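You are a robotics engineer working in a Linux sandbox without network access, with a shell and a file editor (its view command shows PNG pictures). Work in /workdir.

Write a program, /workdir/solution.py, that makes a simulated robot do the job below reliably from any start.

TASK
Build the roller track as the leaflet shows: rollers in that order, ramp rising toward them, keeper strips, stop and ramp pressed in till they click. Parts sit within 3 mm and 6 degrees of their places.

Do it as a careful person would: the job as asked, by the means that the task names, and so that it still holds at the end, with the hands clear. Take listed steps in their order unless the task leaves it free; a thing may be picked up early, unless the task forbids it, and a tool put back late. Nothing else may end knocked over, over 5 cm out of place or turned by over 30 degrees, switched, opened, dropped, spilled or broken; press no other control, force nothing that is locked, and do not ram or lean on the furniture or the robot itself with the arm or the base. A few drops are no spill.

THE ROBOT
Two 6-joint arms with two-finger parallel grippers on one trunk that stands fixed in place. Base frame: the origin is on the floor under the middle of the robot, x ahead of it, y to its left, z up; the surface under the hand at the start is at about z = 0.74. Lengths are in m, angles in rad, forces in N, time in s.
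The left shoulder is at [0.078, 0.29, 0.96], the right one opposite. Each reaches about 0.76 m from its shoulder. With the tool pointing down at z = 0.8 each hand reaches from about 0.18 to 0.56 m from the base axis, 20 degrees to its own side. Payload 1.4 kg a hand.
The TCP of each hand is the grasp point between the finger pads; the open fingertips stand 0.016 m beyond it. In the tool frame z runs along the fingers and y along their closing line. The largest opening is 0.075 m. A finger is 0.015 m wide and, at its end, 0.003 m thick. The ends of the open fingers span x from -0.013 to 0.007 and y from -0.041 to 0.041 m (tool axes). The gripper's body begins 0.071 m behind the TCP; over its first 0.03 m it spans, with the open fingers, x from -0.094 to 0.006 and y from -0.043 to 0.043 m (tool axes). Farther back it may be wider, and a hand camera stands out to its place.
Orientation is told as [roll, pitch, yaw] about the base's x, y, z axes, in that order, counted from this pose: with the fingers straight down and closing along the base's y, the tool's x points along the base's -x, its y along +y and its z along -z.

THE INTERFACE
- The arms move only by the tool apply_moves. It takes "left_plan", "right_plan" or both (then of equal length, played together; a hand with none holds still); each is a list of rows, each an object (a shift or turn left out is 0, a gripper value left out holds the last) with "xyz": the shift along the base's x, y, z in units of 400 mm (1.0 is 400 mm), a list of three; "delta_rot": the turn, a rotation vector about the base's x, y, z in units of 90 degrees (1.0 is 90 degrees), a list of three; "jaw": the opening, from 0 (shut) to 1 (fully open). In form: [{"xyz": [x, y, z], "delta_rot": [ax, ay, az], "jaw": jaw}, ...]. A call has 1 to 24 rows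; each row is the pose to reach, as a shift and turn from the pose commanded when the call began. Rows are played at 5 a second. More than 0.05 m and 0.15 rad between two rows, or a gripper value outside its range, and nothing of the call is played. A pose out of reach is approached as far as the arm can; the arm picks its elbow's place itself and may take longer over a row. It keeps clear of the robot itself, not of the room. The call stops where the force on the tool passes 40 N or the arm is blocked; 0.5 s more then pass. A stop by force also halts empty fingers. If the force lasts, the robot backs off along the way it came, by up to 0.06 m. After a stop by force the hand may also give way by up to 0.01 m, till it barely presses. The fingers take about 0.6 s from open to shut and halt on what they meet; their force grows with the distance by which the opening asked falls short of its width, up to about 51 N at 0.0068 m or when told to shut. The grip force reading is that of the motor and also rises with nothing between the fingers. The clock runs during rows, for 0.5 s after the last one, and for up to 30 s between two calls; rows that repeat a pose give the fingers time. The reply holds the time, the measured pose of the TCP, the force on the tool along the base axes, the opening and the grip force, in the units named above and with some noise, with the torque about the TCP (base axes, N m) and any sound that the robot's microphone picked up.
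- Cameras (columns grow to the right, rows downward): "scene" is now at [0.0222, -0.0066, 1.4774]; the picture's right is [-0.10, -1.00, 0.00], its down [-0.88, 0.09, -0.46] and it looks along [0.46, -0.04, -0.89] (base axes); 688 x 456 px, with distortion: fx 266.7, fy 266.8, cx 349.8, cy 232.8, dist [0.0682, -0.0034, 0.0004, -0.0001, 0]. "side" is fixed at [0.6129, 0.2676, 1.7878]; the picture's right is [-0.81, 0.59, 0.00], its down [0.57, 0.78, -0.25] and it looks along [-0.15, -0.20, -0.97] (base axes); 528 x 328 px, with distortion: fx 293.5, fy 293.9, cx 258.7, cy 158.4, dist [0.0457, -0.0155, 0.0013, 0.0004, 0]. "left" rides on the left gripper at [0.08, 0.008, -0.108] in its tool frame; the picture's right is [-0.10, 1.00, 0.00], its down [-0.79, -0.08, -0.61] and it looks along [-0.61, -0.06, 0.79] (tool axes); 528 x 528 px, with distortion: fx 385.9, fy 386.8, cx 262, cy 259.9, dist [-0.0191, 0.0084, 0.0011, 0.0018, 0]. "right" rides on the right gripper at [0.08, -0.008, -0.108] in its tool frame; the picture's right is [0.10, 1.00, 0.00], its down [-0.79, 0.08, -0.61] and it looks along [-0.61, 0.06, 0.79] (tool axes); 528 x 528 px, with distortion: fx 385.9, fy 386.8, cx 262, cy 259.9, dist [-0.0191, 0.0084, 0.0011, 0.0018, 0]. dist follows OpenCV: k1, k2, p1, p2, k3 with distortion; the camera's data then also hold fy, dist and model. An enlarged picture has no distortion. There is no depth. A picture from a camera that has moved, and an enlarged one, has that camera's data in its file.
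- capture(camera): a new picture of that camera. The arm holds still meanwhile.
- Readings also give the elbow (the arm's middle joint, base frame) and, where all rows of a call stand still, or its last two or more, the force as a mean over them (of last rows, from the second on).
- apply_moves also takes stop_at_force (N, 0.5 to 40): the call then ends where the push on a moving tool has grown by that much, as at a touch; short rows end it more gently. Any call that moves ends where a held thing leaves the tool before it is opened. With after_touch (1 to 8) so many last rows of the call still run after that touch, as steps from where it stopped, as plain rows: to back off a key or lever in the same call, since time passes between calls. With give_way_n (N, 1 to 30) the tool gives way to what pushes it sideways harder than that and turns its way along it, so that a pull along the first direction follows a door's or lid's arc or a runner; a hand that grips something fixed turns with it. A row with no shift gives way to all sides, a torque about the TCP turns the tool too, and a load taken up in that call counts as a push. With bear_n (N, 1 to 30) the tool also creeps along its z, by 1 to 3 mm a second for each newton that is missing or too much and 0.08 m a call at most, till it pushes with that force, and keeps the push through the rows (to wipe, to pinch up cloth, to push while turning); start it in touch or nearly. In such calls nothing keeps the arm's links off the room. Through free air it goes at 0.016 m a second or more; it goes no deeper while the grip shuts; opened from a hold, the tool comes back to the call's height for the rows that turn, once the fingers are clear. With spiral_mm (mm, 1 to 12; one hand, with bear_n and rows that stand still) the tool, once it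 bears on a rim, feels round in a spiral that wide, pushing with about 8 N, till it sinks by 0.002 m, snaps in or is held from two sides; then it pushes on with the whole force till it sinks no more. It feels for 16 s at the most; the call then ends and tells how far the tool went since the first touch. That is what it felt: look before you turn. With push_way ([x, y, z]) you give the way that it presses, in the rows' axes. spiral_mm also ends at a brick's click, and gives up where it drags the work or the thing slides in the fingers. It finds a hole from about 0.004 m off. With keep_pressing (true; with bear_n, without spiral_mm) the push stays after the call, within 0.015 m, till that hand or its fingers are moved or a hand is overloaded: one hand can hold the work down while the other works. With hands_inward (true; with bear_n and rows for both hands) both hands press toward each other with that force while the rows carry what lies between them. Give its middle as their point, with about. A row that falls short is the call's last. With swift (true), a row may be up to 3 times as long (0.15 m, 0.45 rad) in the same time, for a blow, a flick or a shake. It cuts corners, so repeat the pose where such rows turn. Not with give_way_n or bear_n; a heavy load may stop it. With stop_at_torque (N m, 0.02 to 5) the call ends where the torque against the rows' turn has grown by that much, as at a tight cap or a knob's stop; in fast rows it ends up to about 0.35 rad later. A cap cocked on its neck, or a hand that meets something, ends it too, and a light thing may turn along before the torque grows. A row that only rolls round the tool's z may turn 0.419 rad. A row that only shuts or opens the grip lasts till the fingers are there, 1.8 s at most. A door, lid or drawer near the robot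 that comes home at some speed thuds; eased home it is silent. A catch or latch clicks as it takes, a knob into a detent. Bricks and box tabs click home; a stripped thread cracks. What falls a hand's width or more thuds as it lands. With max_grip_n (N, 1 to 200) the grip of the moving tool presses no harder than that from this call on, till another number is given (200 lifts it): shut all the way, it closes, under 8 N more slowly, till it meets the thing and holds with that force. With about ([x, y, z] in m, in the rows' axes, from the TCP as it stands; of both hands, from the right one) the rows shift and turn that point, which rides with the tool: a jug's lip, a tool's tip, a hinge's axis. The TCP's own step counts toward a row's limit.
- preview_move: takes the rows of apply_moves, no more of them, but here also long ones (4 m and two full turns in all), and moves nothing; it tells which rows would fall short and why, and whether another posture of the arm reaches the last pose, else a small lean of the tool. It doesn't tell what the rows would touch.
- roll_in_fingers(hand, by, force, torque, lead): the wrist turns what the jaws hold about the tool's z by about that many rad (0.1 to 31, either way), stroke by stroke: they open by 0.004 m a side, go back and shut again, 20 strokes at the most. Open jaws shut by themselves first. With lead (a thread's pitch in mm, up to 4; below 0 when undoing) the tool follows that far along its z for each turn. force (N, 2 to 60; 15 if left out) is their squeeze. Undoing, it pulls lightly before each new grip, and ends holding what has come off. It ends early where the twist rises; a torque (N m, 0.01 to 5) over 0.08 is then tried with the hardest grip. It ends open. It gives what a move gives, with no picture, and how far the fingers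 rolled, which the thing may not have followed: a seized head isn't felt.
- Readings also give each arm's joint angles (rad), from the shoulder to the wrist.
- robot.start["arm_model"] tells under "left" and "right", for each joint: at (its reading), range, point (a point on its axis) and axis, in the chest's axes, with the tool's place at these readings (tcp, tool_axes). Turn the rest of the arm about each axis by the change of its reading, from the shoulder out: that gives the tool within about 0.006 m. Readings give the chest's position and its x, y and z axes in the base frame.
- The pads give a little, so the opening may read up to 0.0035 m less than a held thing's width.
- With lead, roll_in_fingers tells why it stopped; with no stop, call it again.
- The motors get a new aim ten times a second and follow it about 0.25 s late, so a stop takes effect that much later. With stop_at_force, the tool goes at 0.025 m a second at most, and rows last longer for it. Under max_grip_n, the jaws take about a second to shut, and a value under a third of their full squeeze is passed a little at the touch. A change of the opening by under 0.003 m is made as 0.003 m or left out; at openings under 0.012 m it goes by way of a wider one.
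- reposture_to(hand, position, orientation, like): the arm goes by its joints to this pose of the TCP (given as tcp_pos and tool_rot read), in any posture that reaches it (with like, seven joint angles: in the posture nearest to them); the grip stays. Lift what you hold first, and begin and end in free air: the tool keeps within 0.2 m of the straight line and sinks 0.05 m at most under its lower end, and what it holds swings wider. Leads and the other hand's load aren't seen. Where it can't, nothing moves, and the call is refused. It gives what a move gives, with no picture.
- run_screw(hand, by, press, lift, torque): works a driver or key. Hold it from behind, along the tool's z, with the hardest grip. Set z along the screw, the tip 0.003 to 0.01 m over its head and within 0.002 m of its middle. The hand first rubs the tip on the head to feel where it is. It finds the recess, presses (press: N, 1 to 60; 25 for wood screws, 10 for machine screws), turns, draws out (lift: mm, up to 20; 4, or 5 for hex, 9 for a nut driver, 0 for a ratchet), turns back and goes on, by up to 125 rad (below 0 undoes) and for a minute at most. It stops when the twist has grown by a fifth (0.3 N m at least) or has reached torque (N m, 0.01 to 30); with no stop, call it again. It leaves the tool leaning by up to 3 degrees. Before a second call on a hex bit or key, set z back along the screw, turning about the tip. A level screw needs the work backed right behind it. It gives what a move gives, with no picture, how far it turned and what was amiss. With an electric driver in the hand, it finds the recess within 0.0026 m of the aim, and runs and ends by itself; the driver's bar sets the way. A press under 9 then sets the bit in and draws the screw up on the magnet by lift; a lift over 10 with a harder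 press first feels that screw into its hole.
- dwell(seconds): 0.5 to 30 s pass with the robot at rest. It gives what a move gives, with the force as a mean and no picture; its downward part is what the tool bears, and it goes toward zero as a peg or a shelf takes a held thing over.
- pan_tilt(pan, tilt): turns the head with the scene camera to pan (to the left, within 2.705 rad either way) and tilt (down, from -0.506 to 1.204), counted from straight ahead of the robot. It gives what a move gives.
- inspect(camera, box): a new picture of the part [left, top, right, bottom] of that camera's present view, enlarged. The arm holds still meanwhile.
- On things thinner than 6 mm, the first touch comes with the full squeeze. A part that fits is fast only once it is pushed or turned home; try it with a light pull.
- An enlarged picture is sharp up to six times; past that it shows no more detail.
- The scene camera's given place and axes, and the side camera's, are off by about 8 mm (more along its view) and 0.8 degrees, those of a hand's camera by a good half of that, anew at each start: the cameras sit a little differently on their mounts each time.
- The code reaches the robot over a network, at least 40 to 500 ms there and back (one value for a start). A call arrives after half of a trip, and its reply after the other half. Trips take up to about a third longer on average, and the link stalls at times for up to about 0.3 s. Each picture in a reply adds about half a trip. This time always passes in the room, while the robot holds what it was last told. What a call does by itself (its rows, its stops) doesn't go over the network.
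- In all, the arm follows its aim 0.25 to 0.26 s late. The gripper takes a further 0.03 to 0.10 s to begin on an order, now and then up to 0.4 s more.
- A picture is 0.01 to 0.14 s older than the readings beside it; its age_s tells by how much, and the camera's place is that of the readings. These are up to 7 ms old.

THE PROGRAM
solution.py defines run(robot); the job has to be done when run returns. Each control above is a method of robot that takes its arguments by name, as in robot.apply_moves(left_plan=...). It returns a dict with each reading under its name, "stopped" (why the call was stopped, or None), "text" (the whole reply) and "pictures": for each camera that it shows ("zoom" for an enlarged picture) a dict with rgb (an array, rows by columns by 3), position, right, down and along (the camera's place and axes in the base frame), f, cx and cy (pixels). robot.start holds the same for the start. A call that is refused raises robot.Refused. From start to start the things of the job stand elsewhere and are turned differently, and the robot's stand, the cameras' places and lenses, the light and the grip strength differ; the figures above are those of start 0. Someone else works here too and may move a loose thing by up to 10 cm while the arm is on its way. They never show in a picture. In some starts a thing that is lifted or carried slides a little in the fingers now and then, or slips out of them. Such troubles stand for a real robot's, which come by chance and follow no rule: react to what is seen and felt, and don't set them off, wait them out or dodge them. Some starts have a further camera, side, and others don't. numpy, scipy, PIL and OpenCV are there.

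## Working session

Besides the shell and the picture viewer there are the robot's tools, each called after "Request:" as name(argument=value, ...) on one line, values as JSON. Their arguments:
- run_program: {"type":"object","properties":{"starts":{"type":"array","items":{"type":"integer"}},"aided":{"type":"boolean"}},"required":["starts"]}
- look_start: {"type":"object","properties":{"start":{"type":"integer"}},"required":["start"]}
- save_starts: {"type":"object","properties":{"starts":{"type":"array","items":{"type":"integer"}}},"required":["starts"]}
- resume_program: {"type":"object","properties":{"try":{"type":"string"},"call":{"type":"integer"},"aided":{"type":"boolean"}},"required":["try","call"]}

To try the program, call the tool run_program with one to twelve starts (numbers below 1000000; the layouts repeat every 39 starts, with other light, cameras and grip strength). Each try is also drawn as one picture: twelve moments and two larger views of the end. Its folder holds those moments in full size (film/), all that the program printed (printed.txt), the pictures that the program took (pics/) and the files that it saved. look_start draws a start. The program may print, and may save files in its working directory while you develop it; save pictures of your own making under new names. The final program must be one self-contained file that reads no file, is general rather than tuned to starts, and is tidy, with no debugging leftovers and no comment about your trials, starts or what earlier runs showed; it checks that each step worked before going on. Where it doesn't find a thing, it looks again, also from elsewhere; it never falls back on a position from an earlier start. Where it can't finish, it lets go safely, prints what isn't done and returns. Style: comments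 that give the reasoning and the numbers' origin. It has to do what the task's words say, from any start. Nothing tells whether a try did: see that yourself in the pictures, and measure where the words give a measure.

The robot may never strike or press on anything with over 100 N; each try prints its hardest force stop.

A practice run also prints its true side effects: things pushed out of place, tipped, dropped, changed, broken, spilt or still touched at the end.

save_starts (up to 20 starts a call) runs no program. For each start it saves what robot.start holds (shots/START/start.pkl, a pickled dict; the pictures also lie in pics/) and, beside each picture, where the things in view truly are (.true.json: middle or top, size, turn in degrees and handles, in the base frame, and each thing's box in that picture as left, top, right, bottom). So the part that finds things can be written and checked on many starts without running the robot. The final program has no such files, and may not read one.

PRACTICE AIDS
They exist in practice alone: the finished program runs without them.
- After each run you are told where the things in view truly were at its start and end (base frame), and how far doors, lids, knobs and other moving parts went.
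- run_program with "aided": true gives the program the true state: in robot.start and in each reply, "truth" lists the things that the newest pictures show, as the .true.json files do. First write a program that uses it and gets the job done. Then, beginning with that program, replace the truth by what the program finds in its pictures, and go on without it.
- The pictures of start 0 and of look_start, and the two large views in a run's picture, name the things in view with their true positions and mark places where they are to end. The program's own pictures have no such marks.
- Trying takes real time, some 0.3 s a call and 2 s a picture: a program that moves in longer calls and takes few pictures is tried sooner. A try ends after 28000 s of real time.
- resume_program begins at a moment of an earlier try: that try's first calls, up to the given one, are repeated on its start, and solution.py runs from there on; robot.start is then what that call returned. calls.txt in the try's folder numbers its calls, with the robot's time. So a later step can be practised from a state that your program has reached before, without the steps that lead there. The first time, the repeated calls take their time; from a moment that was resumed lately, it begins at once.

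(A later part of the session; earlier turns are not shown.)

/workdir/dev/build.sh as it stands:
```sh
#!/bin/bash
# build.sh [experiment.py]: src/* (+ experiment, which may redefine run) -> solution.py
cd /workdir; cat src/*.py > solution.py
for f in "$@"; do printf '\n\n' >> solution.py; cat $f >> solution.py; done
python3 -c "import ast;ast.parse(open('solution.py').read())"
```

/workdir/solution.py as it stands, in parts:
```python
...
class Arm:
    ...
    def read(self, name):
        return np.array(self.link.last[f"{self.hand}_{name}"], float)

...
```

```bash
cd /workdir && cat src/55_arm.py src/50_terrain.py src/40_things.py; cat dev/t_job.py dev/offline.py dev/x_run.py dev/dbg.py dev/x_res.py dev/res.sh
```

```text
# ---------------------------------------------------------------- an arm

# The hand cameras as the pictures' data place them on the tool.
MOUNTS = {"left": pose(rot([-0.4963, -0.5476, 1.6021]), [0.08, 0.0077, -0.107]),
          "right": pose(rot([-0.5335, -0.4839, 1.4159]), [0.08, -0.0079, -0.1075])}
# What may be off between readings and truth, as standard deviations: the shoulder's place and
# turn, the joints' zeros, their give under load (rad per N m, about GIVE), the camera's mount.
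GIVE = np.array([0, 0.001, 0.002, 0.01, 0.015, 0.005])
ARM_DOUBT = np.r_[np.array([12, 8, 6]) * MM, np.array([0.8, 1.2, 0.8]) * DEG, np.array([0.7, 1.3, 1.3, 3.5, 2, 2.5]) * DEG,
                  0.5 * GIVE + 0.0007, np.array([2.3, 2.3, 5.4]) * MM, [0.45 * DEG] * 3]
LAG = np.array([0.005, 0.012, 0.010, 0.007, 0.007, 0.007])  # rad by which friction holds each joint back
RUN_UP = 0.025  # a fine move ends by sinking this far
ROUND_TIP = np.array([[0.02, 0, TIP], [-0.02, 0, TIP], [0, 0.02, TIP], [0, -0.02, TIP]])


class Trouble(Exception):
    """A step didn't go as planned."""


class Link:
    """The robot, and its newest readings."""

    def __init__(self, robot):
        self.robot, self.last = robot, robot.start
        self.snaps = 0

    def call(self, control, **arguments):
        try:
            self.last = getattr(self.robot, control)(**arguments)
        except self.robot.Refused as refusal:
            raise Trouble(refusal) from refusal
        self.snaps += any("heard" in line and ("snap" in line or "click" in line) for line in self.last["text"].splitlines())
        return self.last

    def picture(self, camera, rows=None):
        data = self.robot.capture(camera=camera)["pictures"][camera]
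        return Picture({**data, "rgb": data["rgb"][:rows]})

    def enlarged(self, camera, part):
        return Picture(self.robot.inspect(camera=camera, box=[int(b) for b in part])["pictures"]["zoom"])


class Arm:
    """Poses named T are true ones, in the frame of the survey; q and aim are as the robot counts them."""

    def __init__(self, link, hand):
        self.link, self.hand = link, hand
        self.aim = self.reading
        self.fault = np.zeros(len(ARM_DOUBT))
        self.doubt = np.diag(ARM_DOUBT ** 2)
        self.lag, self.side, self.runs = LAG.copy(), np.ones(6), 0  # of the approaches at the present place
        self.retreat = None  # the way out, while the hand is at the other one
        self.shunned = []  # poses at which something went wrong
        self.adrift = False  # a stop has reset the aim, to a pose that is only roughly known
        self.shoulder = shift(0.06, 0.3 * SIDE[hand], 0.96)
        self.held = self.width = None  # the part in the fingers, and its width there
        self.grip = self.meant = None  # its pose in the tool's frame: as last seen, and as it was meant

    def read(self, name):
        return np.array(self.link.last[f"{self.hand}_{name}"], float)

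    @property
    def reading(self):
        roll, pitch, yaw = self.read("tool_rot")
        return pose(rot_z(yaw) @ rot_y(pitch) @ rot_x(roll) @ DOWN, self.read("tcp_pos"))

    @property
    def q(self):
        return joint_angles(self.hand, self.reading)[0]

    @property
    def gap(self):
        return float(self.read("finger_gap"))

    @property
    def base(self):
        return self.shoulder @ motion(self.fault[:6]) @ inv(self.shoulder)

    @property
    def mount(self):
        return MOUNTS[self.hand] @ motion(self.fault[18:])

    @property
    def T(self):
        return self.tool_at(self.q)

    def bend(self, q):
        """By how much the links' angles differ from the motors'."""
        return self.fault[6:12] + (GIVE + self.fault[12:18]) * gravity_torques(self.hand, q)

    def tool_at(self, q):
        return self.base @ chain(self.hand, q + self.bend(q))[0]

    def angles_for(self, T):
        links = joint_angles(self.hand, inv(self.base) @ T)[0]
        return links - self.bend(links - self.bend(links))

    def leeway(self, T):
        """How far (rad) the poses T (..., 4, 4) keep the arm from its joints' ends, from full stretch
        and from the robot's body; 0.1 m counts as 1 rad there."""
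        T = inv(self.base) @ T
        links, slack = joint_angles(self.hand, T)
        q = links - self.bend(np.array([0, 1.0, 1.0, 0.9, 1.57, 0]))
        straight = np.minimum(q[..., 2], links[..., 2]) - np.arctan2(0.06, 0.245) - WORKING_BEND
        return np.min([np.minimum(q - Q_LOW, Q_HIGH - q).min(-1), np.where(straight > 0, straight, 4 * (slack - 0.008)),
                       10 * (body_room(self.hand, T, q) - 0.01)], axis=0)

    def camera_slopes(self, q):
        """The camera's pose, and its small motions (own frame) by each fault and by each joint."""
        T, P, A = chain(self.hand, q + self.bend(q))
        camera = T @ self.mount
        joints = adjoint(inv(camera)) @ np.vstack([np.cross(P, A).T, A.T])
        camera = self.base @ camera
        base = adjoint(inv(camera) @ self.base @ self.shoulder)
        return camera, np.hstack([base, joints, joints * gravity_torques(self.hand, q), np.eye(6)]), joints

    def look(self, rows=None):
        """A picture of the hand's camera, placed by the arm's model."""
        pic = self.link.picture(self.hand, rows)
        pic.at = self.T @ self.mount
        return pic

    def play(self, aims, jaw=None, may_stop=False, **options):
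        """Goes through the aims, with rows put in where two lie too far apart for one step."""
        rows = []
        for a, b in zip([self.aim] + aims, aims):
            far, turn = apart(a, b)
            n = int(max(far / 0.04, turn / 0.13)) + 1
            rows += [blend(a, b, (i + 1) / n) for i in range(n)]
        while rows:
            now, rows = rows[:20], rows[20:]
            plan = [{"xyz": list((T - self.aim)[:3, 3] / 0.4),
                     "delta_rot": list(log_rot(T[:3, :3] @ self.aim[:3, :3].T) / (np.pi / 2))} for T in now]
            if jaw is not None:
                for row in plan:
                    row["jaw"] = float(np.clip(jaw / FULL_GAP, 0, 1))
            reply = self.link.call("apply_moves", **{self.hand + "_plan": plan}, **options)
            self.aim = now[-1]
            if reply["stopped"]:
                self.aim, self.adrift = self.reading, True
                if not may_stop:
                    raise Trouble(reply["stopped"])
                break
        return self.link.last

    def aim_for(self, T, lead=0.0):
        return chain(self.hand, self.angles_for(T) + lead)[0]

    def fingers(self, gap, **options):
        self.play([self.aim] * 2, gap, **options)

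    def nudge(self, d, steps=1, **options):
        """A straight move from the present aim."""
        return self.play([moved(self.aim, np.multiply(d, (i + 1) / steps)) for i in range(steps)], **options)

    def way_to(self, goal, bulge):
        """Poses from here to the goal: the wrist swings round the shoulder, and its joints turn evenly."""
        ends = [inv(self.base) @ T for T in (self.T, goal)]
        wrists = [apply(T, -WRIST_TO_TCP) - self.shoulder[:3, 3] for T in ends]
        a, b = [np.r_[norm(w[:2]), heading(w), w[2], joint_angles(self.hand, T)[0]] for w, T in zip(wrists, ends)]
        n = int(max((apart(*ends)[0] + 2 * bulge) / 0.025, np.abs(b - a).max() / 0.08)) + 1
        way = []
        for t in np.linspace(0, 1, n + 1):
            out, swing, high, *q = a + (b - a) * t
            R, more = chain(self.hand, q)[0][:3, :3], bulge * np.sin(np.pi * t) ** 0.6
            wrist = self.shoulder[:3, 3] + rot_z(swing) @ [out + more, 0, high + more / 2]
            way.append(self.base @ pose(R, wrist + R @ WRIST_TO_TCP))
        return way

    def travel(self, goal, terrain, clear=0.015, jaw=None):
        """Goes to the goal, no higher than keeps the hand and its load clear of everything."""
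        points = hand_points(max(self.gap, jaw or 0))[::2]
        if self.held:
            points = np.vstack([points, apply(self.grip, self.held.kind.skin[::3])])
        ways = []
        for bulge in (0, 0.04, 0.08, 0.13):
            way = self.way_to(goal, bulge)
            heights = np.array([T[2, 3] + max(0.0, terrain.shortfall(apply(T, points)) + clear) for T in way])
            heights = np.max([np.pad(heights, 2, "edge")[k:k + len(way)] for k in range(5)], axis=0)
            heights = np.minimum(np.maximum.accumulate(heights), np.maximum.accumulate(heights[::-1])[::-1])
            way = [moved(T, (z - T[2, 3]) * UP) for T, z in zip(way, heights)]
            leeway = self.leeway(np.array(way[1:]))
            ways.append((np.maximum(0.1 - leeway, 0).sum() + bulge, leeway.min(), way))
            if leeway.min() > 0.1:
                break
        _, leeway, way = min(ways, key=lambda w: w[0])
        if leeway < -0.15:
            raise Trouble("no way within reach")
        # The arm cuts corners, so it rests a row at the top of the lift and before sinking.
        aims = [self.aim_for(T) for T in way[:1] + way + way[-1:] + [goal]]
        self.lag, self.runs = np.clip(0.5 * (self.lag + LAG), 0, 2 * LAG), 0
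        self.play(aims[:2])
        self.play(aims[2:], jaw)

    def miss(self, T, points, back=UP):
        """How far the worst of these points of the tool is off; along `back` it matters less."""
        miss = apply(T, points) - apply(self.T, points)
        return float(np.linalg.norm(miss - 0.6 * np.outer(miss @ back, back), axis=1).max())

    def approach(self, T, back=UP, run=RUN_UP):
        """Friction and play leave each joint on the side it came from. So every joint comes from
        a set side, and the last stretch is straight, against `back`."""
        q, before = self.angles_for(T), self.angles_for(moved(T, run * back))
        self.side = np.where(q - before < -0.002, -1, 1)
        swing = before - self.side * np.maximum(4 * LAG - np.abs(q - before), 0)
        way = [before, swing, swing, (swing + before) / 2, before]
        way += [self.angles_for(moved(T, d * back)) for d in np.linspace(run, 0, int(run / 0.006) + 1)[1:]] + [q]
        self.play([chain(self.hand, a + self.side * self.lag)[0] for a in way])

    def learn(self, T):
        """Takes in what the last approach missed. The arm lands 0.4 mm off by chance, so the misses are averaged."""
        if self.adrift:
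            self.aim, self.adrift = chain(self.hand, self.q + self.side * self.lag)[0], False
        else:
            self.runs += 1
            self.lag = self.lag + self.side * (self.angles_for(T) - self.q) / min(self.runs + 0.4, 4)

    def settle(self, T, within=0.001, points=ROUND_TIP, back=UP, tries=5):
        """Brings these points of the tool to where they lie with the tool at T."""
        for attempt in range(tries):
            self.approach(T, back)
            done = self.miss(T, points, back) < within * (1 + 0.15 * attempt) and not self.adrift
            self.learn(T)
            if done:
                break
        note("  settle", self.hand, attempt, np.round((T - self.T)[:3, 3] * 1e3, 1), "%.2f" % (apart(T, self.T)[1] / DEG))

    def glide(self, start, end, step=0.006, **options):
        """Goes on in a straight line from the pose that the arm has approached."""
        n = int(apart(start, end)[0] / step) + 1
        way = [blend(start, end, min(i / n, 1)) for i in range(1, n + 2)]
        return self.play([self.aim_for(T, self.side * self.lag) for T in way], **options)


# ---------------------------------------------------------------- room to move

GRID = (round(np.ptp(VIEW_X) / MM), round(np.ptp(VIEW_Y) / MM))  # rows and columns, 1 mm each
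MARGINS = np.array([0, 1, 2, 3, 5, 8]) * MM
TALL = 0.3  # the cards' and the folding rule's height


def cell(P):
    """Row and column of the height maps for points of the base frame."""
    return tuple(np.clip(((limits[1] - P[..., k]) / MM + 0.5).astype(np.int32), 0, GRID[k] - 1)
                 for k, limits in enumerate((VIEW_X, VIEW_Y)))


def raise_to(heights, shape, T):
    """Raises a height map to the top of a shape."""
    for V, E in zip(shape.corners, shape.planes):
        V, N = apply(T, V), E[:, :3] @ T[:3, :3].T
        d = E[:, 3] - N @ T[:3, 3]
        rows, cols = cell(V)
        r0, c0 = rows.min(), cols.min()
        patch = heights[r0:rows.max() + 1, c0:cols.max() + 1]
        corners = np.c_[cols - c0, rows - r0].astype(np.int32)
        r, c = np.nonzero(cv2.fillConvexPoly(np.zeros(patch.shape, np.uint8), cv2.convexHull(corners), 1))
        xy = np.c_[VIEW_X[1] - (r + r0) * MM, VIEW_Y[1] - (c + c0) * MM]
        roof = N[:, 2] > 0.2
        top = np.min(-(xy @ N[roof, :2].T + d[roof]) / N[roof, 2], axis=1, initial=V[:, 2].max())
        patch[r, c] = np.maximum(patch[r, c], top)
    return heights


def on_grid(view, image):
    """An image that goes with a view from above, laid on the grid of the height maps."""
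    u = np.array([[0, 0], [800, 0], [0, 800], [800, 800]], np.float32)
    cells = (np.array([VIEW_Y[1], VIEW_X[1]]) - view.ground(u, TABLE)[:, 1::-1]) / MM
    warp = cv2.getPerspectiveTransform(u, cells.astype(np.float32))
    return cv2.warpPerspective(image.astype(np.float32), warp, GRID[::-1], flags=cv2.INTER_NEAREST)


def tall_things(view, area, cards, things):
    """Height map of the cards, which lean back, and of whatever else stands on the far half of the mat."""
    paper = np.zeros_like(area)
    for card in cards:
        cv2.fillConvexPoly(paper, card, 1)
    other = cv2.morphologyEx((area & ~view.paint("mat") & ~cover(view, things, 8)).astype(np.uint8),
                             cv2.MORPH_OPEN, disc(7))
    other[round((VIEW_X[1] - 0.45) / MM):] = 0
    heights = np.maximum(other * TALL, np.minimum(4 * MM * cv2.distanceTransform(paper, cv2.DIST_L2, 3), TALL))
    heights = on_grid(view, heights)
    return np.where(heights > 0, heights + TABLE, 0).astype(np.float32)


class Terrain:
    """Heights of what is on the mat, grown by each of the MARGINS. A hand that is clear of a
    height map is clear of it on the whole way straight down, too."""

    def __init__(self, tall, things):
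        heights = tall.copy()
        for t in things:
            raise_to(heights, t.shape, t.T)
        self.maps = np.stack([cv2.dilate(heights, disc(2 * round(m / MM) + 1)) + 0.6 * m for m in MARGINS], -1)

    def room(self, P):
        """How many of the MARGINS each point keeps."""
        return (P[..., 2:] > self.maps[cell(P)]).sum(-1)

    def shortfall(self, P):
        """How far points must rise to be clear of the mat and of things, by the widest margin."""
        return float(np.max(np.maximum(self.maps[cell(P) + (-1,)], TABLE) - P[..., 2]))


def split_gripper():
    """The +y finger, from its pad's plane, and the hand without its fingers."""
    shut = make_gripper(0.0)
    rest, finger = Shape(), Shape()
    for V in shut.corners:
        (finger if V[:, 1].min() >= 0 else rest if V[:, 1].max() > 0 else Shape()).solid(V / MM)
    return finger.done(), rest.done()


ONE_FINGER, PALM = split_gripper()
FINE, ROUGH, BODY_POINTS = ONE_FINGER.skin(0.002), ONE_FINGER.skin(0.006), PALM.skin(0.012)
FINGER_POINTS = np.vstack([FINE[FINE[:, 2] > 0.004], ROUGH[ROUGH[:, 2] <= 0.004]])  # dense near the tip


def finger_points(gap):
    one = FINGER_POINTS + np.multiply.outer(np.asarray(gap) / 2, [0, 1, 0])[..., None, :]
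    return np.concatenate([one, one * [1, -1, 1]], -2)


def hand_points(gap):
    return np.vstack([finger_points(gap), BODY_POINTS])

# ---------------------------------------------------------------- the things on the bench

def resting(shape, down):
    """Pose of a shape that lies on the plane z = 0 with its direction `down` downward, centred."""
    down = unit(down)
    axis = np.cross(down, -UP)
    R = rot(unit(axis) * np.arccos(-down[2])) if norm(axis) > 1e-6 else rot_x(np.pi * (down[2] > 0))
    P = shape.hull @ R.T
    return pose(R, -np.r_[(P.min(0) + P.max(0))[:2] / 2, P[:, 2].min()])


class Kind:
    """downs: the directions in the part's frame that can point down when it rests.
    twins: the turns that leave it looking the same."""

    def __init__(self, name, shape, paints, downs=((0, 0, -1),), twins=(np.eye(4),)):
        self.name, self.shape, self.paints, self.twins = name, shape, paints, twins
        self.rests = [resting(shape, d) for d in downs]
        self.middle = (shape.hull.min(0) + shape.hull.max(0)) / 2
        self.skin = shape.skin(0.003)
        self.round = shape is ROLLER


HALF_TURN = pose(rot_z(np.pi))
EITHER_WAY = (np.eye(4), HALF_TURN)
SPINS = [way @ pose(rot_y(a * DEG)) for way in EITHER_WAY for a in range(-40, 41, 10)]
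ROLLERS = {paints[0]: Kind(paints[0] + " roller", ROLLER, paints, twins=SPINS)
           for paints in (["blue"], ["red"], ["white", "shaded white"])}
# A lying strip rests on its head's side and its web's edge: 4 mm over 30 mm.
KEEPER = Kind("keeper strip", STRIP, ["orange"], [(0, 0, -1), (0, -30, -4), (0, 0, 1)], EITHER_WAY)
CARTON_STOP = Kind("stop", STOP, ["yellow", "black"], [(0, 0, -1), (1, 0, 0.03), (0, 1, -0.1), (0, 0, 1)], EITHER_WAY)
ENTRY_RAMP = Kind("ramp", RAMP, ["black"], [(0, 0, -1), (-1, 0, 0), (1, 0, 0), (0, 1, 0), (0, -1, 0), (11.3, 0, 29.2)])
TRACK = Kind("channel", CHANNEL, ["white"])
ROLLER_RACK = Kind("rack", RACK, ["black"])
STRIP_HOLDER = Kind("holder", HOLDER, ["black"])


class Thing:
    """A thing and its pose in the base frame. seat: its place in the channel's frame, once there.
    fast: it has been pressed home."""

    def __init__(self, kind, T, score=0.0):
        self.kind, self.shape, self.T, self.score = kind, kind.shape, T, score
        self.seat, self.fast = None, False

    @property
    def middle(self):
        return apply(self.T, self.kind.middle)

    def lies_at(self, T):
        """Whether it has that pose, as far as one picture can tell."""
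        if self.kind.round:
            return norm(self.middle - T[:3, 3]) < 0.004 and norm(np.cross(self.T[:3, 1], T[:3, 1])) < 6 * DEG
        return (norm(self.middle - apply(T, self.kind.middle)) < 0.006
                and min(apart(self.T, T @ twin)[1] for twin in self.kind.twins) < 8 * DEG)


def notch(colour, k):
    return ROLLERS[colour], shift(NOTCHES[k] * MM, 0, 25 * MM)


# The leaflet's steps: the kinds of parts with their seats. The notches count from the stop's end.
STEPS = [[notch("blue", 7), notch("red", 1), notch("red", 4)],
         [notch("white", k) for k in (0, 2, 3, 5, 6)],
         [(KEEPER, shift(x * MM, y * MM, 3 * MM)) for x in (-103, 103) for y in (-28, 28)],
         [(CARTON_STOP, shift(-225 * MM, 0, 3 * MM))],
         [(ENTRY_RAMP, shift(222 * MM, 0, 3 * MM))]]
PLACES = sum(STEPS, [])


def hiders_in(pic, things, margin=0.5 * MM):
    back = inv(pic.at)
    return [(t.shape, back @ t.T, margin) for t in things]


def painted(pic, kind, T, hiders):
    """The share of what shows of a part at T (camera's frame) that has its colour, and how much shows."""
    P = kind.skin[::3]
    eye = inv(T)[:3, 3]
    C = apply(T, P[~kind.shape.hides(P, eye, -0.3 * MM)])
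    count = len(C)
    C = C[(C[:, 2] > 0.03) & pic.inside(pic.project(C), 1)]
    for other, at, margin in hiders:
        back = inv(at)
        C = C[~other.hides(apply(back, C), back[:3, 3], margin + 0.5 * MM)]
    if len(C) < 8:
        return 0.0, 0.0
    u = pic.project(C)
    u = np.round(u + unit(pic.project(apply(T, kind.middle)) - u) * 1.5).astype(int).clip(0, pic.size - 1)
    hit = np.any([pic.paint(p)[u[:, 1], u[:, 0]] for p in kind.paints], axis=0)
    return float(hit.mean()), len(C) / count


def play(kind, T, shift_sd, turn_sd, axes=np.eye(3), pivot=None):
    """Spread for a part at T that may be off along and about `axes`, turning about its middle or the pivot."""
    frame = pose(T[:3, :3].T @ axes, kind.middle if pivot is None else apply(inv(T), pivot))
    spread = adjoint(frame) * np.r_[np.broadcast_to(shift_sd, 3), np.broadcast_to(turn_sd, 3)]
    if kind.round:
        spread[4] = 0  # a roller's spin doesn't show
    return spread


def silhouette(pic, shape, T, canvas, value=1):
    """Paint a shape at T (base frame) into a canvas of the picture's size."""
    for V in shape.corners:
        u = np.round(pic.pixels(apply(T, V)) * 8).astype(np.int32)
        cv2.fillConvexPoly(canvas, cv2.convexHull(u), value, shift=3)
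    return canvas


def cradles(things):
    """The poses in which racks and channel can hold a roller."""
    seats = {ROLLER_RACK: RACK_SEATS, TRACK: [(x, 0, 25) for x in NOTCHES]}
    return [t.T @ shift(*np.multiply(p, MM)) for t in things for p in seats.get(t.kind, ())]


def grounded(kind, T, eye, others):
    """One picture tells little of distance: slide the part along the line of sight to the
    lowest place where it lies on the mat or on the other things."""
    middle = apply(T, kind.middle)
    ray = (eye - middle) / (eye - middle)[2]
    if kind.round:
        for seat in cradles(others):
            if norm(middle + ray * (seat[2, 3] - middle[2]) - seat[:3, 3]) < 0.006:
                return seat
    if kind is KEEPER and T[2, 2] > 0.97:
        for slot in [t.T @ pose(rot_z(np.pi / 2), (x * MM, 0, 4 * MM))
                     for t in others if t.kind is STRIP_HOLDER for x in HOLDER_SLOTS]:
            along, across, _ = apply(inv(slot), T[:3, 3] + ray * (slot[2, 3] - T[2, 3]))
            if abs(across) < 0.004 and abs(along) < 0.035 and abs(T[:3, 0] @ slot[:3, 1]) < 0.05:
                return slot @ shift(along, 0, 0)
    P = apply(T, kind.skin)
    lifts = TABLE - P[:, 2].min() + np.arange(0, 0.045, 0.001)
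    P = P[::2] + lifts[:, None, None] * ray
    depth = np.zeros(len(lifts))
    for t in others:
        Q = apply(inv(t.T), P)
        near = np.all((Q > t.shape.hull.min(0)) & (Q < t.shape.hull.max(0)), axis=2)
        gaps = np.zeros(near.shape)
        gaps[near] = t.shape.gap(Q[near])
        depth = np.maximum(depth, -gaps.min(1))
    # An overlap of 1 mm is within the error of the poses.
    return moved(T, ray * lifts[np.argmin(lifts + 15 * np.maximum(depth - MM, 0) + 2 * depth)])
exec(open('/workdir/dev/offline.py').read())
note=lambda *a:None
def story(b,plan):
    p=plan.part; c,a,i=plan.first_step(); g=plan.grasps; out='%s %s %.1f: %s[%s]'%(p.kind.name[:6],np.round(p.middle[:2],2),c,a.hand[0],describe(p.kind,i))
    for _ in range(5):
        a.grip=inv(g.held[i]); a.width=g.width[i]; what,T,j=plan.next_stop(a); out+=' > %s'%what
        if what!='air': out+=' slant %.0f'%(np.arccos(-(T@g.held[i])[2,2])/DEG); break
        a,i=b.other(a),j; out+=' %s[%s]'%(a.hand[0],describe(p.kind,i))
    if c>LIM: print(out.replace(' lean0','').replace('  ',' '))
    return what,T
LIM=float(sys.argv[1])
for s in map(int,sys.argv[2:]):
    job=Job(Fake(s)); b=job.bench=layout(s); t0=time.time(); print('== start',s)
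    for step in STEPS:
        n=0
        while job.undone(step) and n<12:
            n+=1; ch=job.choices(step); plan=next((pl for pl in (Plan(b,p,S) for p,S in ch) if pl.first_step()[1]),None)
            p,S=(plan.part,plan.seat) if plan else ch[0]; p.seat=None
            if plan is None:
                try: a,T,pull,end=best_drag(b,p); print('   DRAG',p.kind.name,np.round(p.middle[:2],2),a.hand,np.round(T[:3,3],2),np.round(T[:3,2],2),np.round(pull,3)); p.T=end; continue
                except Trouble as e: print('   FAIL',e)
            else:
                what,T=story(b,plan)
                if what=='rest': p.T=T; continue
            p.seat=S; p.fast=True; b.move_channel(b.channel.T)
    print('   %.0f s'%(time.time()-t0),'UNDONE' if job.undone() else '')
exec(open('/workdir/dev/layouts.py').read().split("if __name__")[0])
import time
NM={'track channel':'channel','plain roller':'white roller','brake roller':'red roller','entry roller':'blue roller','keeper strip':'keeper strip','carton stop':'stop','entry ramp':'ramp'}
class Fake:
    Refused=KeyError
    def __init__(s,k): s.start=pickle.load(open(f'/workdir/shots/{k}/start.pkl','rb'))
def true_thing(t):
    k=KINDS[NM[t['name']]]; a=t['tilt']*DEG
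    R=rot_z(t['yaw']*DEG)@{KEEPER:rot_x(a),CARTON_STOP:rot_y(a),ENTRY_RAMP:rot_y(-a)}.get(k,np.eye(3))
    return Thing(k,pose(R,t['centre']-R@k.middle))
def layout(s):
    b=Bench(Fake(s)); T=[true_thing(t) for t in things(s) if t['name'] in NM]; R=np.array([t.middle for t in T if t.kind.round]); x0=R[:,0].min()-.305; y0=(R[:,1].max()+R[:,1].min())/2
    b.fixtures=[t for t in T if t.kind is TRACK]+[Thing(k,shift(x0+x,y0+y*j,TABLE)) for k,x,y in((ROLLER_RACK,.404,.335),(STRIP_HOLDER,.515,.135)) for j in(1,-1)]
    b.parts=[t for t in T if t.kind is not TRACK]
    for p in b.parts:
        lo=apply(p.T,p.shape.hull)[:,2].min()-TABLE
        if lo<.0012: p.T=moved(p.T,-lo*UP)
    far=max(x0+.68,max(apply(p.T,p.shape.hull)[:,0].max() for p in b.parts)+.02); x=VIEW_X[1]-np.arange(GRID[0])*MM
    b.tall[:]=np.where(x>far,TABLE+np.minimum(4*(x-far),TALL),0)[:,None]; b.mat=np.zeros(GRID,bool); b.mat[(x>x0+.19)&(x<far),200:-200]=True
    return b
def describe(k,i):
    g=GRASPS[k.shape]; H=g.held[i]; A=g.at[i]
    return 'w%.0f tip%s dir%s lean%.0f'%(g.width[i]*1e3,np.round(apply(H,[0,0,TIP])*1e3).astype(int),np.round(H[:3,2],2),apart(A,H)[1]/DEG)
_run=run
def run(robot):
    t0=time.time(); c=Counter(robot)
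    try: _run(c)
    except Exception: note(traceback.format_exc()); print('CRASH')
    finally: print('troubles',sum(n.startswith('TROUBLE') for n in NOTES),'real %.0f cpu %.0f'%(time.time()-t0,time.process_time())); dump()
import pickle,traceback,time
np.set_printoptions(precision=4,suppress=True,linewidth=200)
LOG=[]; NOTES=[]; HOOK={}; CNT=[None]
KINDS={k.name:k for k in list(ROLLERS.values())+[KEEPER,CARTON_STOP,ENTRY_RAMP,TRACK,ROLLER_RACK,STRIP_HOLDER]}
def note(*a):
    NOTES.append(' '.join(str(x) for x in a)); open('notes.txt','a').write(NOTES[-1]+'\n')
def keep(tag,pic,arm=None,**k):
    if tag not in('cal',): note('   #%d'%len(LOG),tag,'call',CNT[0] and CNT[0].n)
    LOG.append(dict(tag=tag,rgb=cv2.imencode('.png',pic.rgb)[1],f=pic.f,c=pic.c,dist=pic.dist,at=pic.at,gap=arm and arm.gap,mount=arm and arm.mount,**k))
def dump(**k): pickle.dump(dict(log=LOG,**k),open('log.pkl','wb'))
def mmdeg(T): return np.round(log_pose(T)*([1e3]*3+[1/DEG]*3),1)
def describe(k,i):
    g=GRASPS[k.shape]; H=g.held[i]; A=g.at[i]
    return 'w%.0f tip%s dir%s lean%.0f'%(g.width[i]*1e3,np.round(apply(H,[0,0,TIP])*1e3).astype(int),np.round(H[:3,2],2),apart(A,H)[1]/DEG)
class Counter:
    def __init__(s,robot,n=0): s.r=robot; s.n=n; s.start=robot.start; s.Refused=robot.Refused; s.truth=None; CNT[0]=s
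    def __getattr__(s,name):
        def f(**k):
            s.n+=1; r=getattr(s.r,name)(**k); s.truth=r.get('truth',s.truth)
            extra=[l for l in r.get('text','').split('\n') if name not in('capture','inspect') and not l.startswith(('time_s','left_','right_','chest','head ')) and l.strip()]
            extra=[l for l in extra if not l.startswith(('Played','truth')) and 'joints allow' not in l and not l.startswith('stops so far')]
            if extra: note('   >>',s.n,name,' | '.join(extra)[:300])
            return r
        return f
def checkpoint(b,tag):
    b.link.call('dwell',seconds=0.5); n=CNT[0].n
    pk=lambda t:(t.kind.name,t.T,t.score,{k:v for k,v in t.__dict__.items() if k not in('kind','shape','T','score')})
    S=dict(n=n,arms=[dict({k:v for k,v in a.__dict__.items() if k not in('link','held')},held=b.parts.index(a.held) if a.held else None) for a in b.arms],
           fixtures=[pk(t) for t in b.fixtures],parts=[pk(t) for t in b.parts],rest={k:v for k,v in b.__dict__.items() if k not in('link','arms','fixtures','parts')})
    import gzip; pickle.dump(S,gzip.open('cp_%s.pkl'%tag,'wb',1)); note('CHECKPOINT',tag,'call',n,'t',b.link.last['time_s'])
def restore(robot,f):
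    import gzip; S=pickle.load(gzip.open(f,'rb')); b=Bench(Counter(robot,S['n'])); b.__dict__.update(S['rest'])
    def un(t): x=Thing(KINDS[t[0]],t[1],t[2]); x.__dict__.update(t[3]); return x
    b.fixtures=[un(t) for t in S['fixtures']]; b.parts=[un(t) for t in S['parts']]
    for a,d in zip(b.arms,S['arms']): a.__dict__.update(d); a.lag=LAG.copy(); a.held=None if d['held'] is None else b.parts[d['held']]
    return b
def truth(name,near=None):
    T=[t for t in CNT[0].truth or [] if name in t['name']]
    if near is not None and T: T=[min(T,key=lambda t:norm(np.subtract(t['centre'],near)))]
    return [(t['centre'],t['yaw'],t['tilt']) for t in T]
def run(robot):
    t0=time.time(); job=Job(robot); job.bench=restore(robot,CP); job.handler=Handler(job.bench)
    try: job.work(); job.leave(); print([k.name for k,_ in job.undone()])
    except Exception: note(traceback.format_exc()); print('CRASH')
    finally: print('troubles',sum(n.startswith('TROUBLE') for n in NOTES),'real %.0f cpu %.0f'%(time.time()-t0,time.process_time())); dump()
#!/bin/bash
# res.sh runs/NNN_startS tag : build a resume program
cd /workdir; echo "CP='/workdir/$1/cp_$2.pkl'" > /tmp/cp.py; dev/build.sh dev/dbg.py /tmp/cp.py dev/x_res.py; grep "CHECKPOINT $2" $1/notes.txt
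```

```bash
cd /workdir && dev/build.sh dev/dbg.py dev/x_run.py && python3 -c "import ast;ast.parse(open('solution.py').read())" && wc solution.py
```

```text
  2637  17440 130522 solution.py
```

Request:
run_program(starts=[0,1,3], aided=true)

```text
start 0: the program ran to its end; ended at 2026 s after 949 calls; force stops 0; side effects: none; picture: runs/028_start0/film.png
truly, at the start (base frame, m): track channel middle [0.367, 0.03, 0.756], turned -92.0 degrees; plain roller middle [0.306, 0.335, 0.763], turned 0.0 degrees; brake roller middle [0.372, -0.335, 0.763], turned 0.0 degrees; plain roller middle [0.437, 0.335, 0.763], turned 0.0 degrees; plain roller middle [0.504, 0.335, 0.763], turned 0.0 degrees; brake roller middle [0.503, -0.335, 0.763], turned 0.0 degrees; plain roller middle [0.437, -0.335, 0.763], turned 0.0 degrees; plain roller middle [0.305, -0.335, 0.763], turned 0.0 degrees; entry roller middle [0.371, 0.335, 0.763], turned 0.0 degrees; keeper strip middle [0.635, 0.174, 0.745], turned 91.0 degrees; keeper strip middle [0.486, 0.136, 0.763], turned 73.0 degrees; keeper strip middle [0.49, -0.135, 0.763], turned -90.0 degrees; keeper strip middle [0.603, -0.068, 0.745], turned 101.0 degrees; carton stop middle [0.251, -0.124, 0.751], turned -154.0 degrees; entry ramp middle [0.257, 0.185, 0.755], turned -75.0 degrees
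truly, at the end (base frame, m): track channel middle [0.367, 0.03, 0.756], turned -92.0 degrees; plain roller middle [0.368, 0.056, 0.765], turned -92.0 degrees; brake roller middle [0.366, 0.004, 0.765], turned 88.0 degrees; plain roller middle [0.373, 0.212, 0.765], turned -92.0 degrees; plain roller middle [0.37, 0.108, 0.765], turned -92.0 degrees; brake roller middle [0.371, 0.16, 0.765], turned 88.0 degrees; plain roller middle [0.364, -0.047, 0.765], turned 88.0 degrees; plain roller middle [0.362, -0.1, 0.765], turned 88.0 degrees; entry roller middle [0.36, -0.151, 0.765], turned -92.0 degrees; keeper strip middle [0.335, -0.073, 0.762], turned 88.0 degrees; keeper strip middle [0.399, 0.133, 0.762], turned -92.0 degrees; keeper strip middle [0.391, -0.075, 0.762], turned -92.0 degrees; keeper strip middle [0.343, 0.135, 0.762], turned 88.0 degrees; carton stop middle [0.375, 0.255, 0.778], turned -92.0 degrees; entry ramp middle [0.359, -0.192, 0.764], turned -92.0 degrees
The roller track is built.
troubles 3 real 1152 cpu 142

start 1: the program ran to its end; ended at 2058 s after 1058 calls; force stops 0; side effects: none; picture: runs/028_start1/film.png
truly, at the start (base frame, m): track channel middle [0.456, -0.059, 0.756], turned -94.0 degrees; plain roller middle [0.406, 0.285, 0.763], turned 0.0 degrees; brake roller middle [0.472, -0.385, 0.763], turned 0.0 degrees; plain roller middle [0.537, 0.285, 0.763], turned 0.0 degrees; plain roller middle [0.604, 0.285, 0.763], turned 0.0 degrees; brake roller middle [0.603, -0.385, 0.763], turned 0.0 degrees; plain roller middle [0.537, -0.385, 0.763], turned 0.0 degrees; plain roller middle [0.405, -0.385, 0.763], turned 0.0 degrees; entry roller middle [0.471, 0.285, 0.763], turned 0.0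 degrees; keeper strip middle [0.591, 0.085, 0.763], turned -90.0 degrees; keeper strip middle [0.689, 0.038, 0.748], turned -119.0 degrees; keeper strip middle [0.578, -0.129, 0.763], turned -85.0 degrees; keeper strip middle [0.649, -0.282, 0.747], turned -163.0 degrees; carton stop middle [0.326, -0.267, 0.751], turned -178.0 degrees; entry ramp middle [0.337, -0.135, 0.755], turned -79.0 degrees
truly, at the end (base frame, m): track channel middle [0.456, -0.059, 0.756], turned -94.0 degrees; plain roller middle [0.47, 0.123, 0.765], turned -94.0 degrees; brake roller middle [0.454, -0.084, 0.765], turned 86.0 degrees; plain roller middle [0.462, 0.019, 0.765], turned -94.0 degrees; plain roller middle [0.458, -0.033, 0.765], turned -94.0 degrees; brake roller middle [0.466, 0.071, 0.765], turned 86.0 degrees; plain roller middle [0.45, -0.136, 0.765], turned 86.0 degrees; plain roller middle [0.446, -0.188, 0.765], turned 86.0 degrees; entry roller middle [0.442, -0.24, 0.765], turned -95.0 degrees; keeper strip middle [0.436, 0.047, 0.762], turned 86.0 degrees; keeper strip middle [0.42, -0.16, 0.762], turned 86.0 degrees; keeper strip middle [0.476, -0.164, 0.762], turned 86.0 degrees; keeper strip middle [0.492, 0.042, 0.762], turned 86.0 degrees; carton stop middle [0.473, 0.166, 0.778], turned -94.0 degrees; entry ramp middle [0.439, -0.28, 0.764], turned -94.0 degrees
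The roller track is built.
troubles 8 real 1251 cpu 171

start 3: the program ran to its end; ended at 1499 s after 985 calls; force stops 0; side effects: none; picture: runs/028_start3/film.png
truly, at the start (base frame, m): track channel middle [0.456, 0.031, 0.756], turned -95.0 degrees; plain roller middle [0.356, 0.385, 0.763], turned 0.0 degrees; brake roller middle [0.422, -0.285, 0.763], turned 0.0 degrees; plain roller middle [0.487, 0.385, 0.763], turned 0.0 degrees; plain roller middle [0.554, 0.385, 0.763], turned 0.0 degrees; brake roller middle [0.553, -0.285, 0.763], turned 0.0 degrees; plain roller middle [0.487, -0.285, 0.763], turned 0.0 degrees; plain roller middle [0.355, -0.285, 0.763], turned 0.0 degrees; entry roller middle [0.421, 0.385, 0.763], turned 0.0 degrees; keeper strip middle [0.289, 0.083, 0.745], turned -174.0 degrees; keeper strip middle [0.62, 0.368, 0.745], turned 106.0 degrees; keeper strip middle [0.54, -0.085, 0.763], turned -90.0 degrees; keeper strip middle [0.655, -0.111, 0.745], turned -74.0 degrees; carton stop middle [0.344, 0.026, 0.751], turned -147.0 degrees; entry ramp middle [0.648, 0.13, 0.755], turned -35.0 degrees
truly, at the end (base frame, m): track channel middle [0.48, 0.019, 0.756], turned -87.0 degrees; plain roller middle [0.472, 0.2, 0.765], turned -87.0 degrees; brake roller middle [0.482, -0.007, 0.765], turned 93.0 degrees; plain roller middle [0.477, 0.097, 0.765], turned -87.0 degrees; plain roller middle [0.479, 0.045, 0.765], turned -88.0 degrees; brake roller middle [0.474, 0.149, 0.765], turned 92.0 degrees; plain roller middle [0.484, -0.059, 0.765], turned 93.0 degrees; plain roller middle [0.486, -0.111, 0.765], turned 92.0 degrees; entry roller middle [0.489, -0.163, 0.765], turned -87.0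 degrees; keeper strip middle [0.503, 0.124, 0.762], turned 93.0 degrees; keeper strip middle [0.512, -0.084, 0.763], turned 93.0 degrees; keeper strip middle [0.457, -0.086, 0.762], turned -87.0 degrees; keeper strip middle [0.447, 0.121, 0.762], turned 93.0 degrees; carton stop middle [0.469, 0.243, 0.779], turned -87.0 degrees; entry ramp middle [0.648, 0.13, 0.755], turned -35.0 degrees
Gave up: no way within reach
Not done: stop, ramp
troubles 31 real 1196 cpu 252
```

View /workdir/runs/028_start0/film.png

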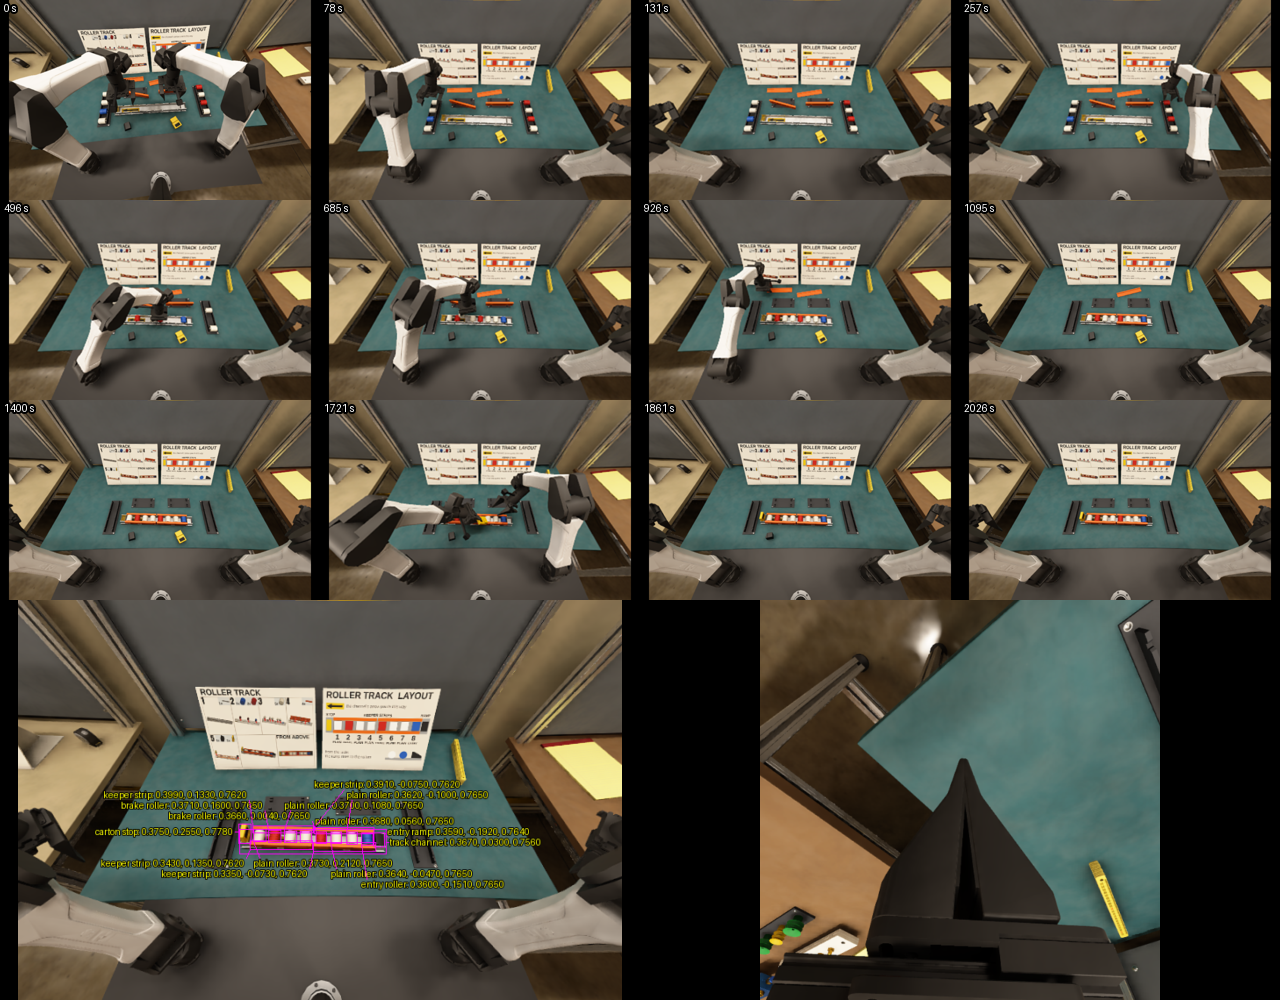

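```bash
cd /workdir; for s in 0 1; do echo == $s; grep -E "^(TROUBLE|SEATED|pressed|CHECKPOINT|pick|drag|inserted|put away|to )" runs/028_start$s/notes.txt | sed -e 's/ \[(\[.*//' | cut -c1-110; done; ls runs/028_start0; tail -5 runs/028_start0/printed.txt
```

```text
== 0
CHECKPOINT cal call 121 t 241.8
pick red roller right cost 2.9 [ 0.506 -0.33   0.763] w40 tip[ 0  0 12] dir[ 0.  0. -1.] lean0
inserted 0
pick blue roller left cost 1.7 [0.37  0.34  0.763] w40 tip[ 0  0 12] dir[ 0.  0. -1.] lean0
inserted 0
SEATED blue roller t 343
pick red roller left cost 0.6 [0.366 0.01  0.766] w40 tip[ 0  0 10] dir[ 0.  0. -1.] lean0
inserted 0
SEATED red roller t 385
pick red roller right cost 0.5 [ 0.374 -0.33   0.763] w40 tip[ 0  0 10] dir[ 0.  0. -1.] lean0
inserted 0
SEATED red roller t 433
CHECKPOINT step0 call 224 t 454.2
pick white roller left cost 0.7 [0.304 0.34  0.763] w40 tip[3 0 9] dir[-0.34  0.   -0.94] lean0
inserted 0
SEATED white roller t 503
pick white roller right cost 0.5 [ 0.308 -0.331  0.763] w40 tip[2 0 9] dir[-0.17  0.   -0.98] lean0
inserted 0
SEATED white roller t 556
pick white roller right cost 0.5 [ 0.44  -0.33   0.763] w40 tip[ 0  0 10] dir[ 0.  0. -1.] lean0
inserted 0
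SEATED white roller t 599
pick white roller left cost 0.5 [0.436 0.34  0.763] w40 tip[ 0  0 10] dir[ 0.  0. -1.] lean0
inserted 0
SEATED white roller t 657
pick white roller left cost 0.5 [0.502 0.341 0.763] w40 tip[ 0  0 10] dir[ 0.  0. -1.] lean0
inserted 0
SEATED white roller t 703
CHECKPOINT step1 call 353 t 723.7
pick keeper strip right cost 0.5 [ 0.492 -0.129  0.763] w13 tip[ 0  0 30] dir[ 0.  0. -1.] lean0
inserted 0
SEATED keeper strip t 772
pressed True -1.6
pick keeper strip left cost 0.5 [0.488 0.142 0.759] w13 tip[ 0  0 30] dir[ 0.  0. -1.] lean0
inserted 0
SEATED keeper strip t 870
pressed True -0.3
pick keeper strip left cost 8.9 [0.634 0.181 0.745] w38 tip[60  0 19] dir[ 0.   -1.    0.07] lean0
to right w13 tip[ 0  0 30] dir[ 0.  0. -1.] lean0
inserted 0
SEATED keeper strip t 1001
pressed True -0.1
pick keeper strip right cost 10.1 [ 0.604 -0.062  0.745] w38 tip[-60   2  19] dir[ 0.   -0.99  0.13] lean0
TROUBLE the fingers missed the keeper strip
pick keeper strip right cost 16.7 [ 0.615 -0.058  0.745] w38 tip[-60   5  19] dir[-0.5  -0.86  0.11] lean15
to left w13 tip[ 0  0 30] dir[-0.17  0.   -0.98] lean0
to right w8 tip[40  2 34] dir[ 0.   -0.97 -0.26] lean0
to left w13 tip[ 0  0 30] dir[ 0.  0. -1.] lean0
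inserted 0
SEATED keeper strip t 1310
pressed True -0.4
CHECKPOINT step2 call 636 t 1362.5
drag stop right [ 0.251 -0.126  0.777] [ 0.  0. -1.] [0.008 0.018 0.   ]
drag stop right [ 0.253 -0.123  0.777] [ 0.  0. -1.] [0.008 0.018 0.   ]
pick stop left cost 12.6 [ 0.257 -0.112  0.752] w43 tip[ 6  0 15] dir[ 0.87 -0.    0.5 ] lean0
TROUBLE the fingers met something beside the stop
drag stop left [ 0.244 -0.109  0.778] [-0.   -0.34 -0.94] [ 0.   -0.04  0.  ]
drag stop left [ 0.244 -0.149  0.778] [-0.01 -0.34 -0.94] [ 0.015 -0.037  0.   ]
drag stop right [ 0.257 -0.206  0.777] [ 0.  0. -1.] [ 0.028 -0.028  0.   ]
pick stop right cost 8.9 [ 0.276 -0.234  0.751] w43 tip[ 7  0 12] dir[ 1. -0. -0.] lean0
to left w21 tip[ 0  0 49] dir[ 0.  0. -1.] lean0
inserted 0
SEATED stop t 1760
pressed True 0.6
CHECKPOINT step3 call 852 t 1813.0
pick ramp left cost 10.5 [0.256 0.19  0.755] w43 tip[-6  0 12] dir[-0.97  0.    0.26] lean0
TROUBLE the fingers missed the ramp
pick ramp left cost 10.8 [0.256 0.2   0.762] w29 tip[ 0  4 20] dir[0.   0.87 0.5 ] lean0
to right w43 tip[-3  0 23] dir[ 0.  0. -1.] lean0
inserted 0
SEATED ramp t 1983
pressed True 4.7
CHECKPOINT step4 call 949 t 2026.0
== 1
CHECKPOINT cal call 104 t 189.8
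pick blue roller left cost 7.1 [0.477 0.278 0.763] w40 tip[ 0  0 12] dir[ 0.  0. -1.] lean0
inserted 0
pick red roller right cost 7.4 [ 0.613 -0.392  0.763] w40 tip[-6  0 10] dir[ 0.5   0.   -0.87] lean0
inserted 0
TROUBLE the red roller is not in its seat
pick blue roller right cost 1.3 [0.47  0.012 0.765] w40 tip[ 4  0 11] dir[-0.34  0.   -0.94] lean0
inserted 0
SEATED blue roller t 346
pick red roller left cost 1.3 [ 0.466 -0.04   0.765] w40 tip[-4  0 11] dir[ 0.34  0.   -0.94] lean0
inserted 0
SEATED red roller t 396
pick red roller right cost 0.5 [ 0.481 -0.393  0.763] w40 tip[ 0  0 10] dir[ 0.  0. -1.] lean0
inserted 0
SEATED red roller t 440
CHECKPOINT step0 call 246 t 457.8
pick white roller left cost 1.8 [0.609 0.278 0.763] w40 tip[-4  0 11] dir[ 0.34  0.   -0.94] lean0
inserted 0
SEATED white roller t 499
pick white roller left cost 0.9 [0.543 0.278 0.763] w40 tip[-2  0 11] dir[ 0.17  0.   -0.98] lean0
inserted 0
SEATED white roller t 538
pick white roller right cost 0.5 [ 0.547 -0.393  0.763] w40 tip[-2  0  9] dir[ 0.17  0.   -0.98] lean0
inserted 0
SEATED white roller t 588
pick white roller left cost 0.5 [0.412 0.277 0.763] w40 tip[ 0  0 10] dir[ 0.  0. -1.] lean0
inserted 0
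SEATED white roller t 633
pick white roller right cost 0.5 [ 0.415 -0.393  0.763] w40 tip[ 0  0 10] dir[ 0.  0. -1.] lean0
inserted 0
SEATED white roller t 676
CHECKPOINT step1 call 371 t 692.7
pick keeper strip right cost 3.1 [ 0.586 -0.136  0.764] w13 tip[ 0  0 32] dir[ 0.  0. -1.] lean10
inserted 0
TROUBLE the keeper strip is not in its seat
pick keeper strip left cost 3.7 [0.598 0.078 0.763] w13 tip[52  0 32] dir[ 0.  0. -1.] lean10
inserted 0
SEATED keeper strip t 814
pressed True -0.3
pick keeper strip right cost 2.7 [ 0.49  -0.172  0.762] w13 tip[52  0 32] dir[ 0.  0. -1.] lean0
pick keeper strip right cost 9.8 [ 0.485 -0.179  0.764] w13 tip[52  0 32] dir[ 0.34 -0.   -0.94] lean20
to left w8 tip[-40   2  34] dir[ 0.   -0.97 -0.26] lean0
to right w13 tip[52  0 30] dir[ 0.  0. -1.] lean0
inserted 0
TROUBLE the keeper strip is not in its seat
pick keeper strip right cost 3.6 [ 0.487 -0.178  0.762] w13 tip[-52   0  32] dir[ 0.  0. -1.] lean0
SEATED keeper strip t 1049
pressed False 4.2
pressed False 0.2
pressed True -1.6
pick keeper strip right cost 9.0 [ 0.658 -0.289  0.748] w38 tip[40  0 19] dir[-0.5  -0.87  0.  ] lean0
TROUBLE the fingers met something beside the keeper strip
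pick keeper strip right cost 20.5 [0.696 0.031 0.748] w8 tip[80  3 34] dir[-0.5  -0.66 -0.56] lean0
TROUBLE the fingers missed the keeper strip
pick keeper strip right cost 9.9 [ 0.66  -0.289  0.747] w38 tip[80 -2 19] dir[-0.26 -0.96 -0.1 ] lean0
to left w13 tip[ 0  0 30] dir[-0.17  0.   -0.98] lean0
inserted 0
SEATED keeper strip t 1342
pressed True 0.2
pick keeper strip right cost 20.6 [0.698 0.032 0.747] w8 tip[60  5 34] dir[-0.71 -0.64 -0.3 ] lean0
to left w13 tip[-52   0  30] dir[ 0.5  -0.   -0.87] lean0
TROUBLE the fingers missed the keeper strip
put away keeper strip [ 0.36  -0.57   0.881] 0.1
pick keeper strip right cost 9.6 [ 0.383 -0.576  0.746] w38 tip[ 0 -3 19] dir[ 0. -1.  0.] lean0
to left w13 tip[52  0 30] dir[-0.5   0.   -0.87] lean0
inserted 0
SEATED keeper strip t 1610
pressed True -0.5
CHECKPOINT step2 call 851 t 1659.2
pick stop right cost 7.0 [ 0.335 -0.275  0.752] w43 tip[ 7  0 12] dir[ 1. -0. -0.] lean0
to left w21 tip[ 0  0 49] dir[ 0.  0. -1.] lean0
inserted 0
SEATED stop t 1752
pressed True 0.6
CHECKPOINT step3 call 921 t 1791.8
pick ramp left cost 8.1 [ 0.346 -0.143  0.755] w43 tip[-6  0 16] dir[-0.97  0.   -0.26] lean0
TROUBLE the fingers missed the ramp
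pick ramp left cost 12.3 [ 0.348 -0.145  0.762] w29 tip[ 0  5 17] dir[ 0.    0.97 -0.26] lean0
TROUBLE the fingers met something beside the ramp
pick ramp right cost 13.4 [ 0.348 -0.148  0.761] w29 tip[ 0  5 18] dir[ 0.  1. -0.] lean0
to left w43 tip[-3  0 23] dir[ 0.  0. -1.] lean0
pick ramp right cost 0.5 [0.368 0.    0.76 ] w43 tip[-3  0 23] dir[ 0.  0. -1.] lean0
inserted 0
SEATED ramp t 2023
pressed True 4.0
CHECKPOINT step4 call 1058 t 2058.2
calls.txt
cp_cal.pkl
cp_step0.pkl
cp_step1.pkl
cp_step2.pkl
cp_step3.pkl
cp_step4.pkl
film
film.png
log.pkl
notes.txt
pics
printed.txt
solution.py
The roller track is built.
troubles 3 real 1152 cpu 142
```

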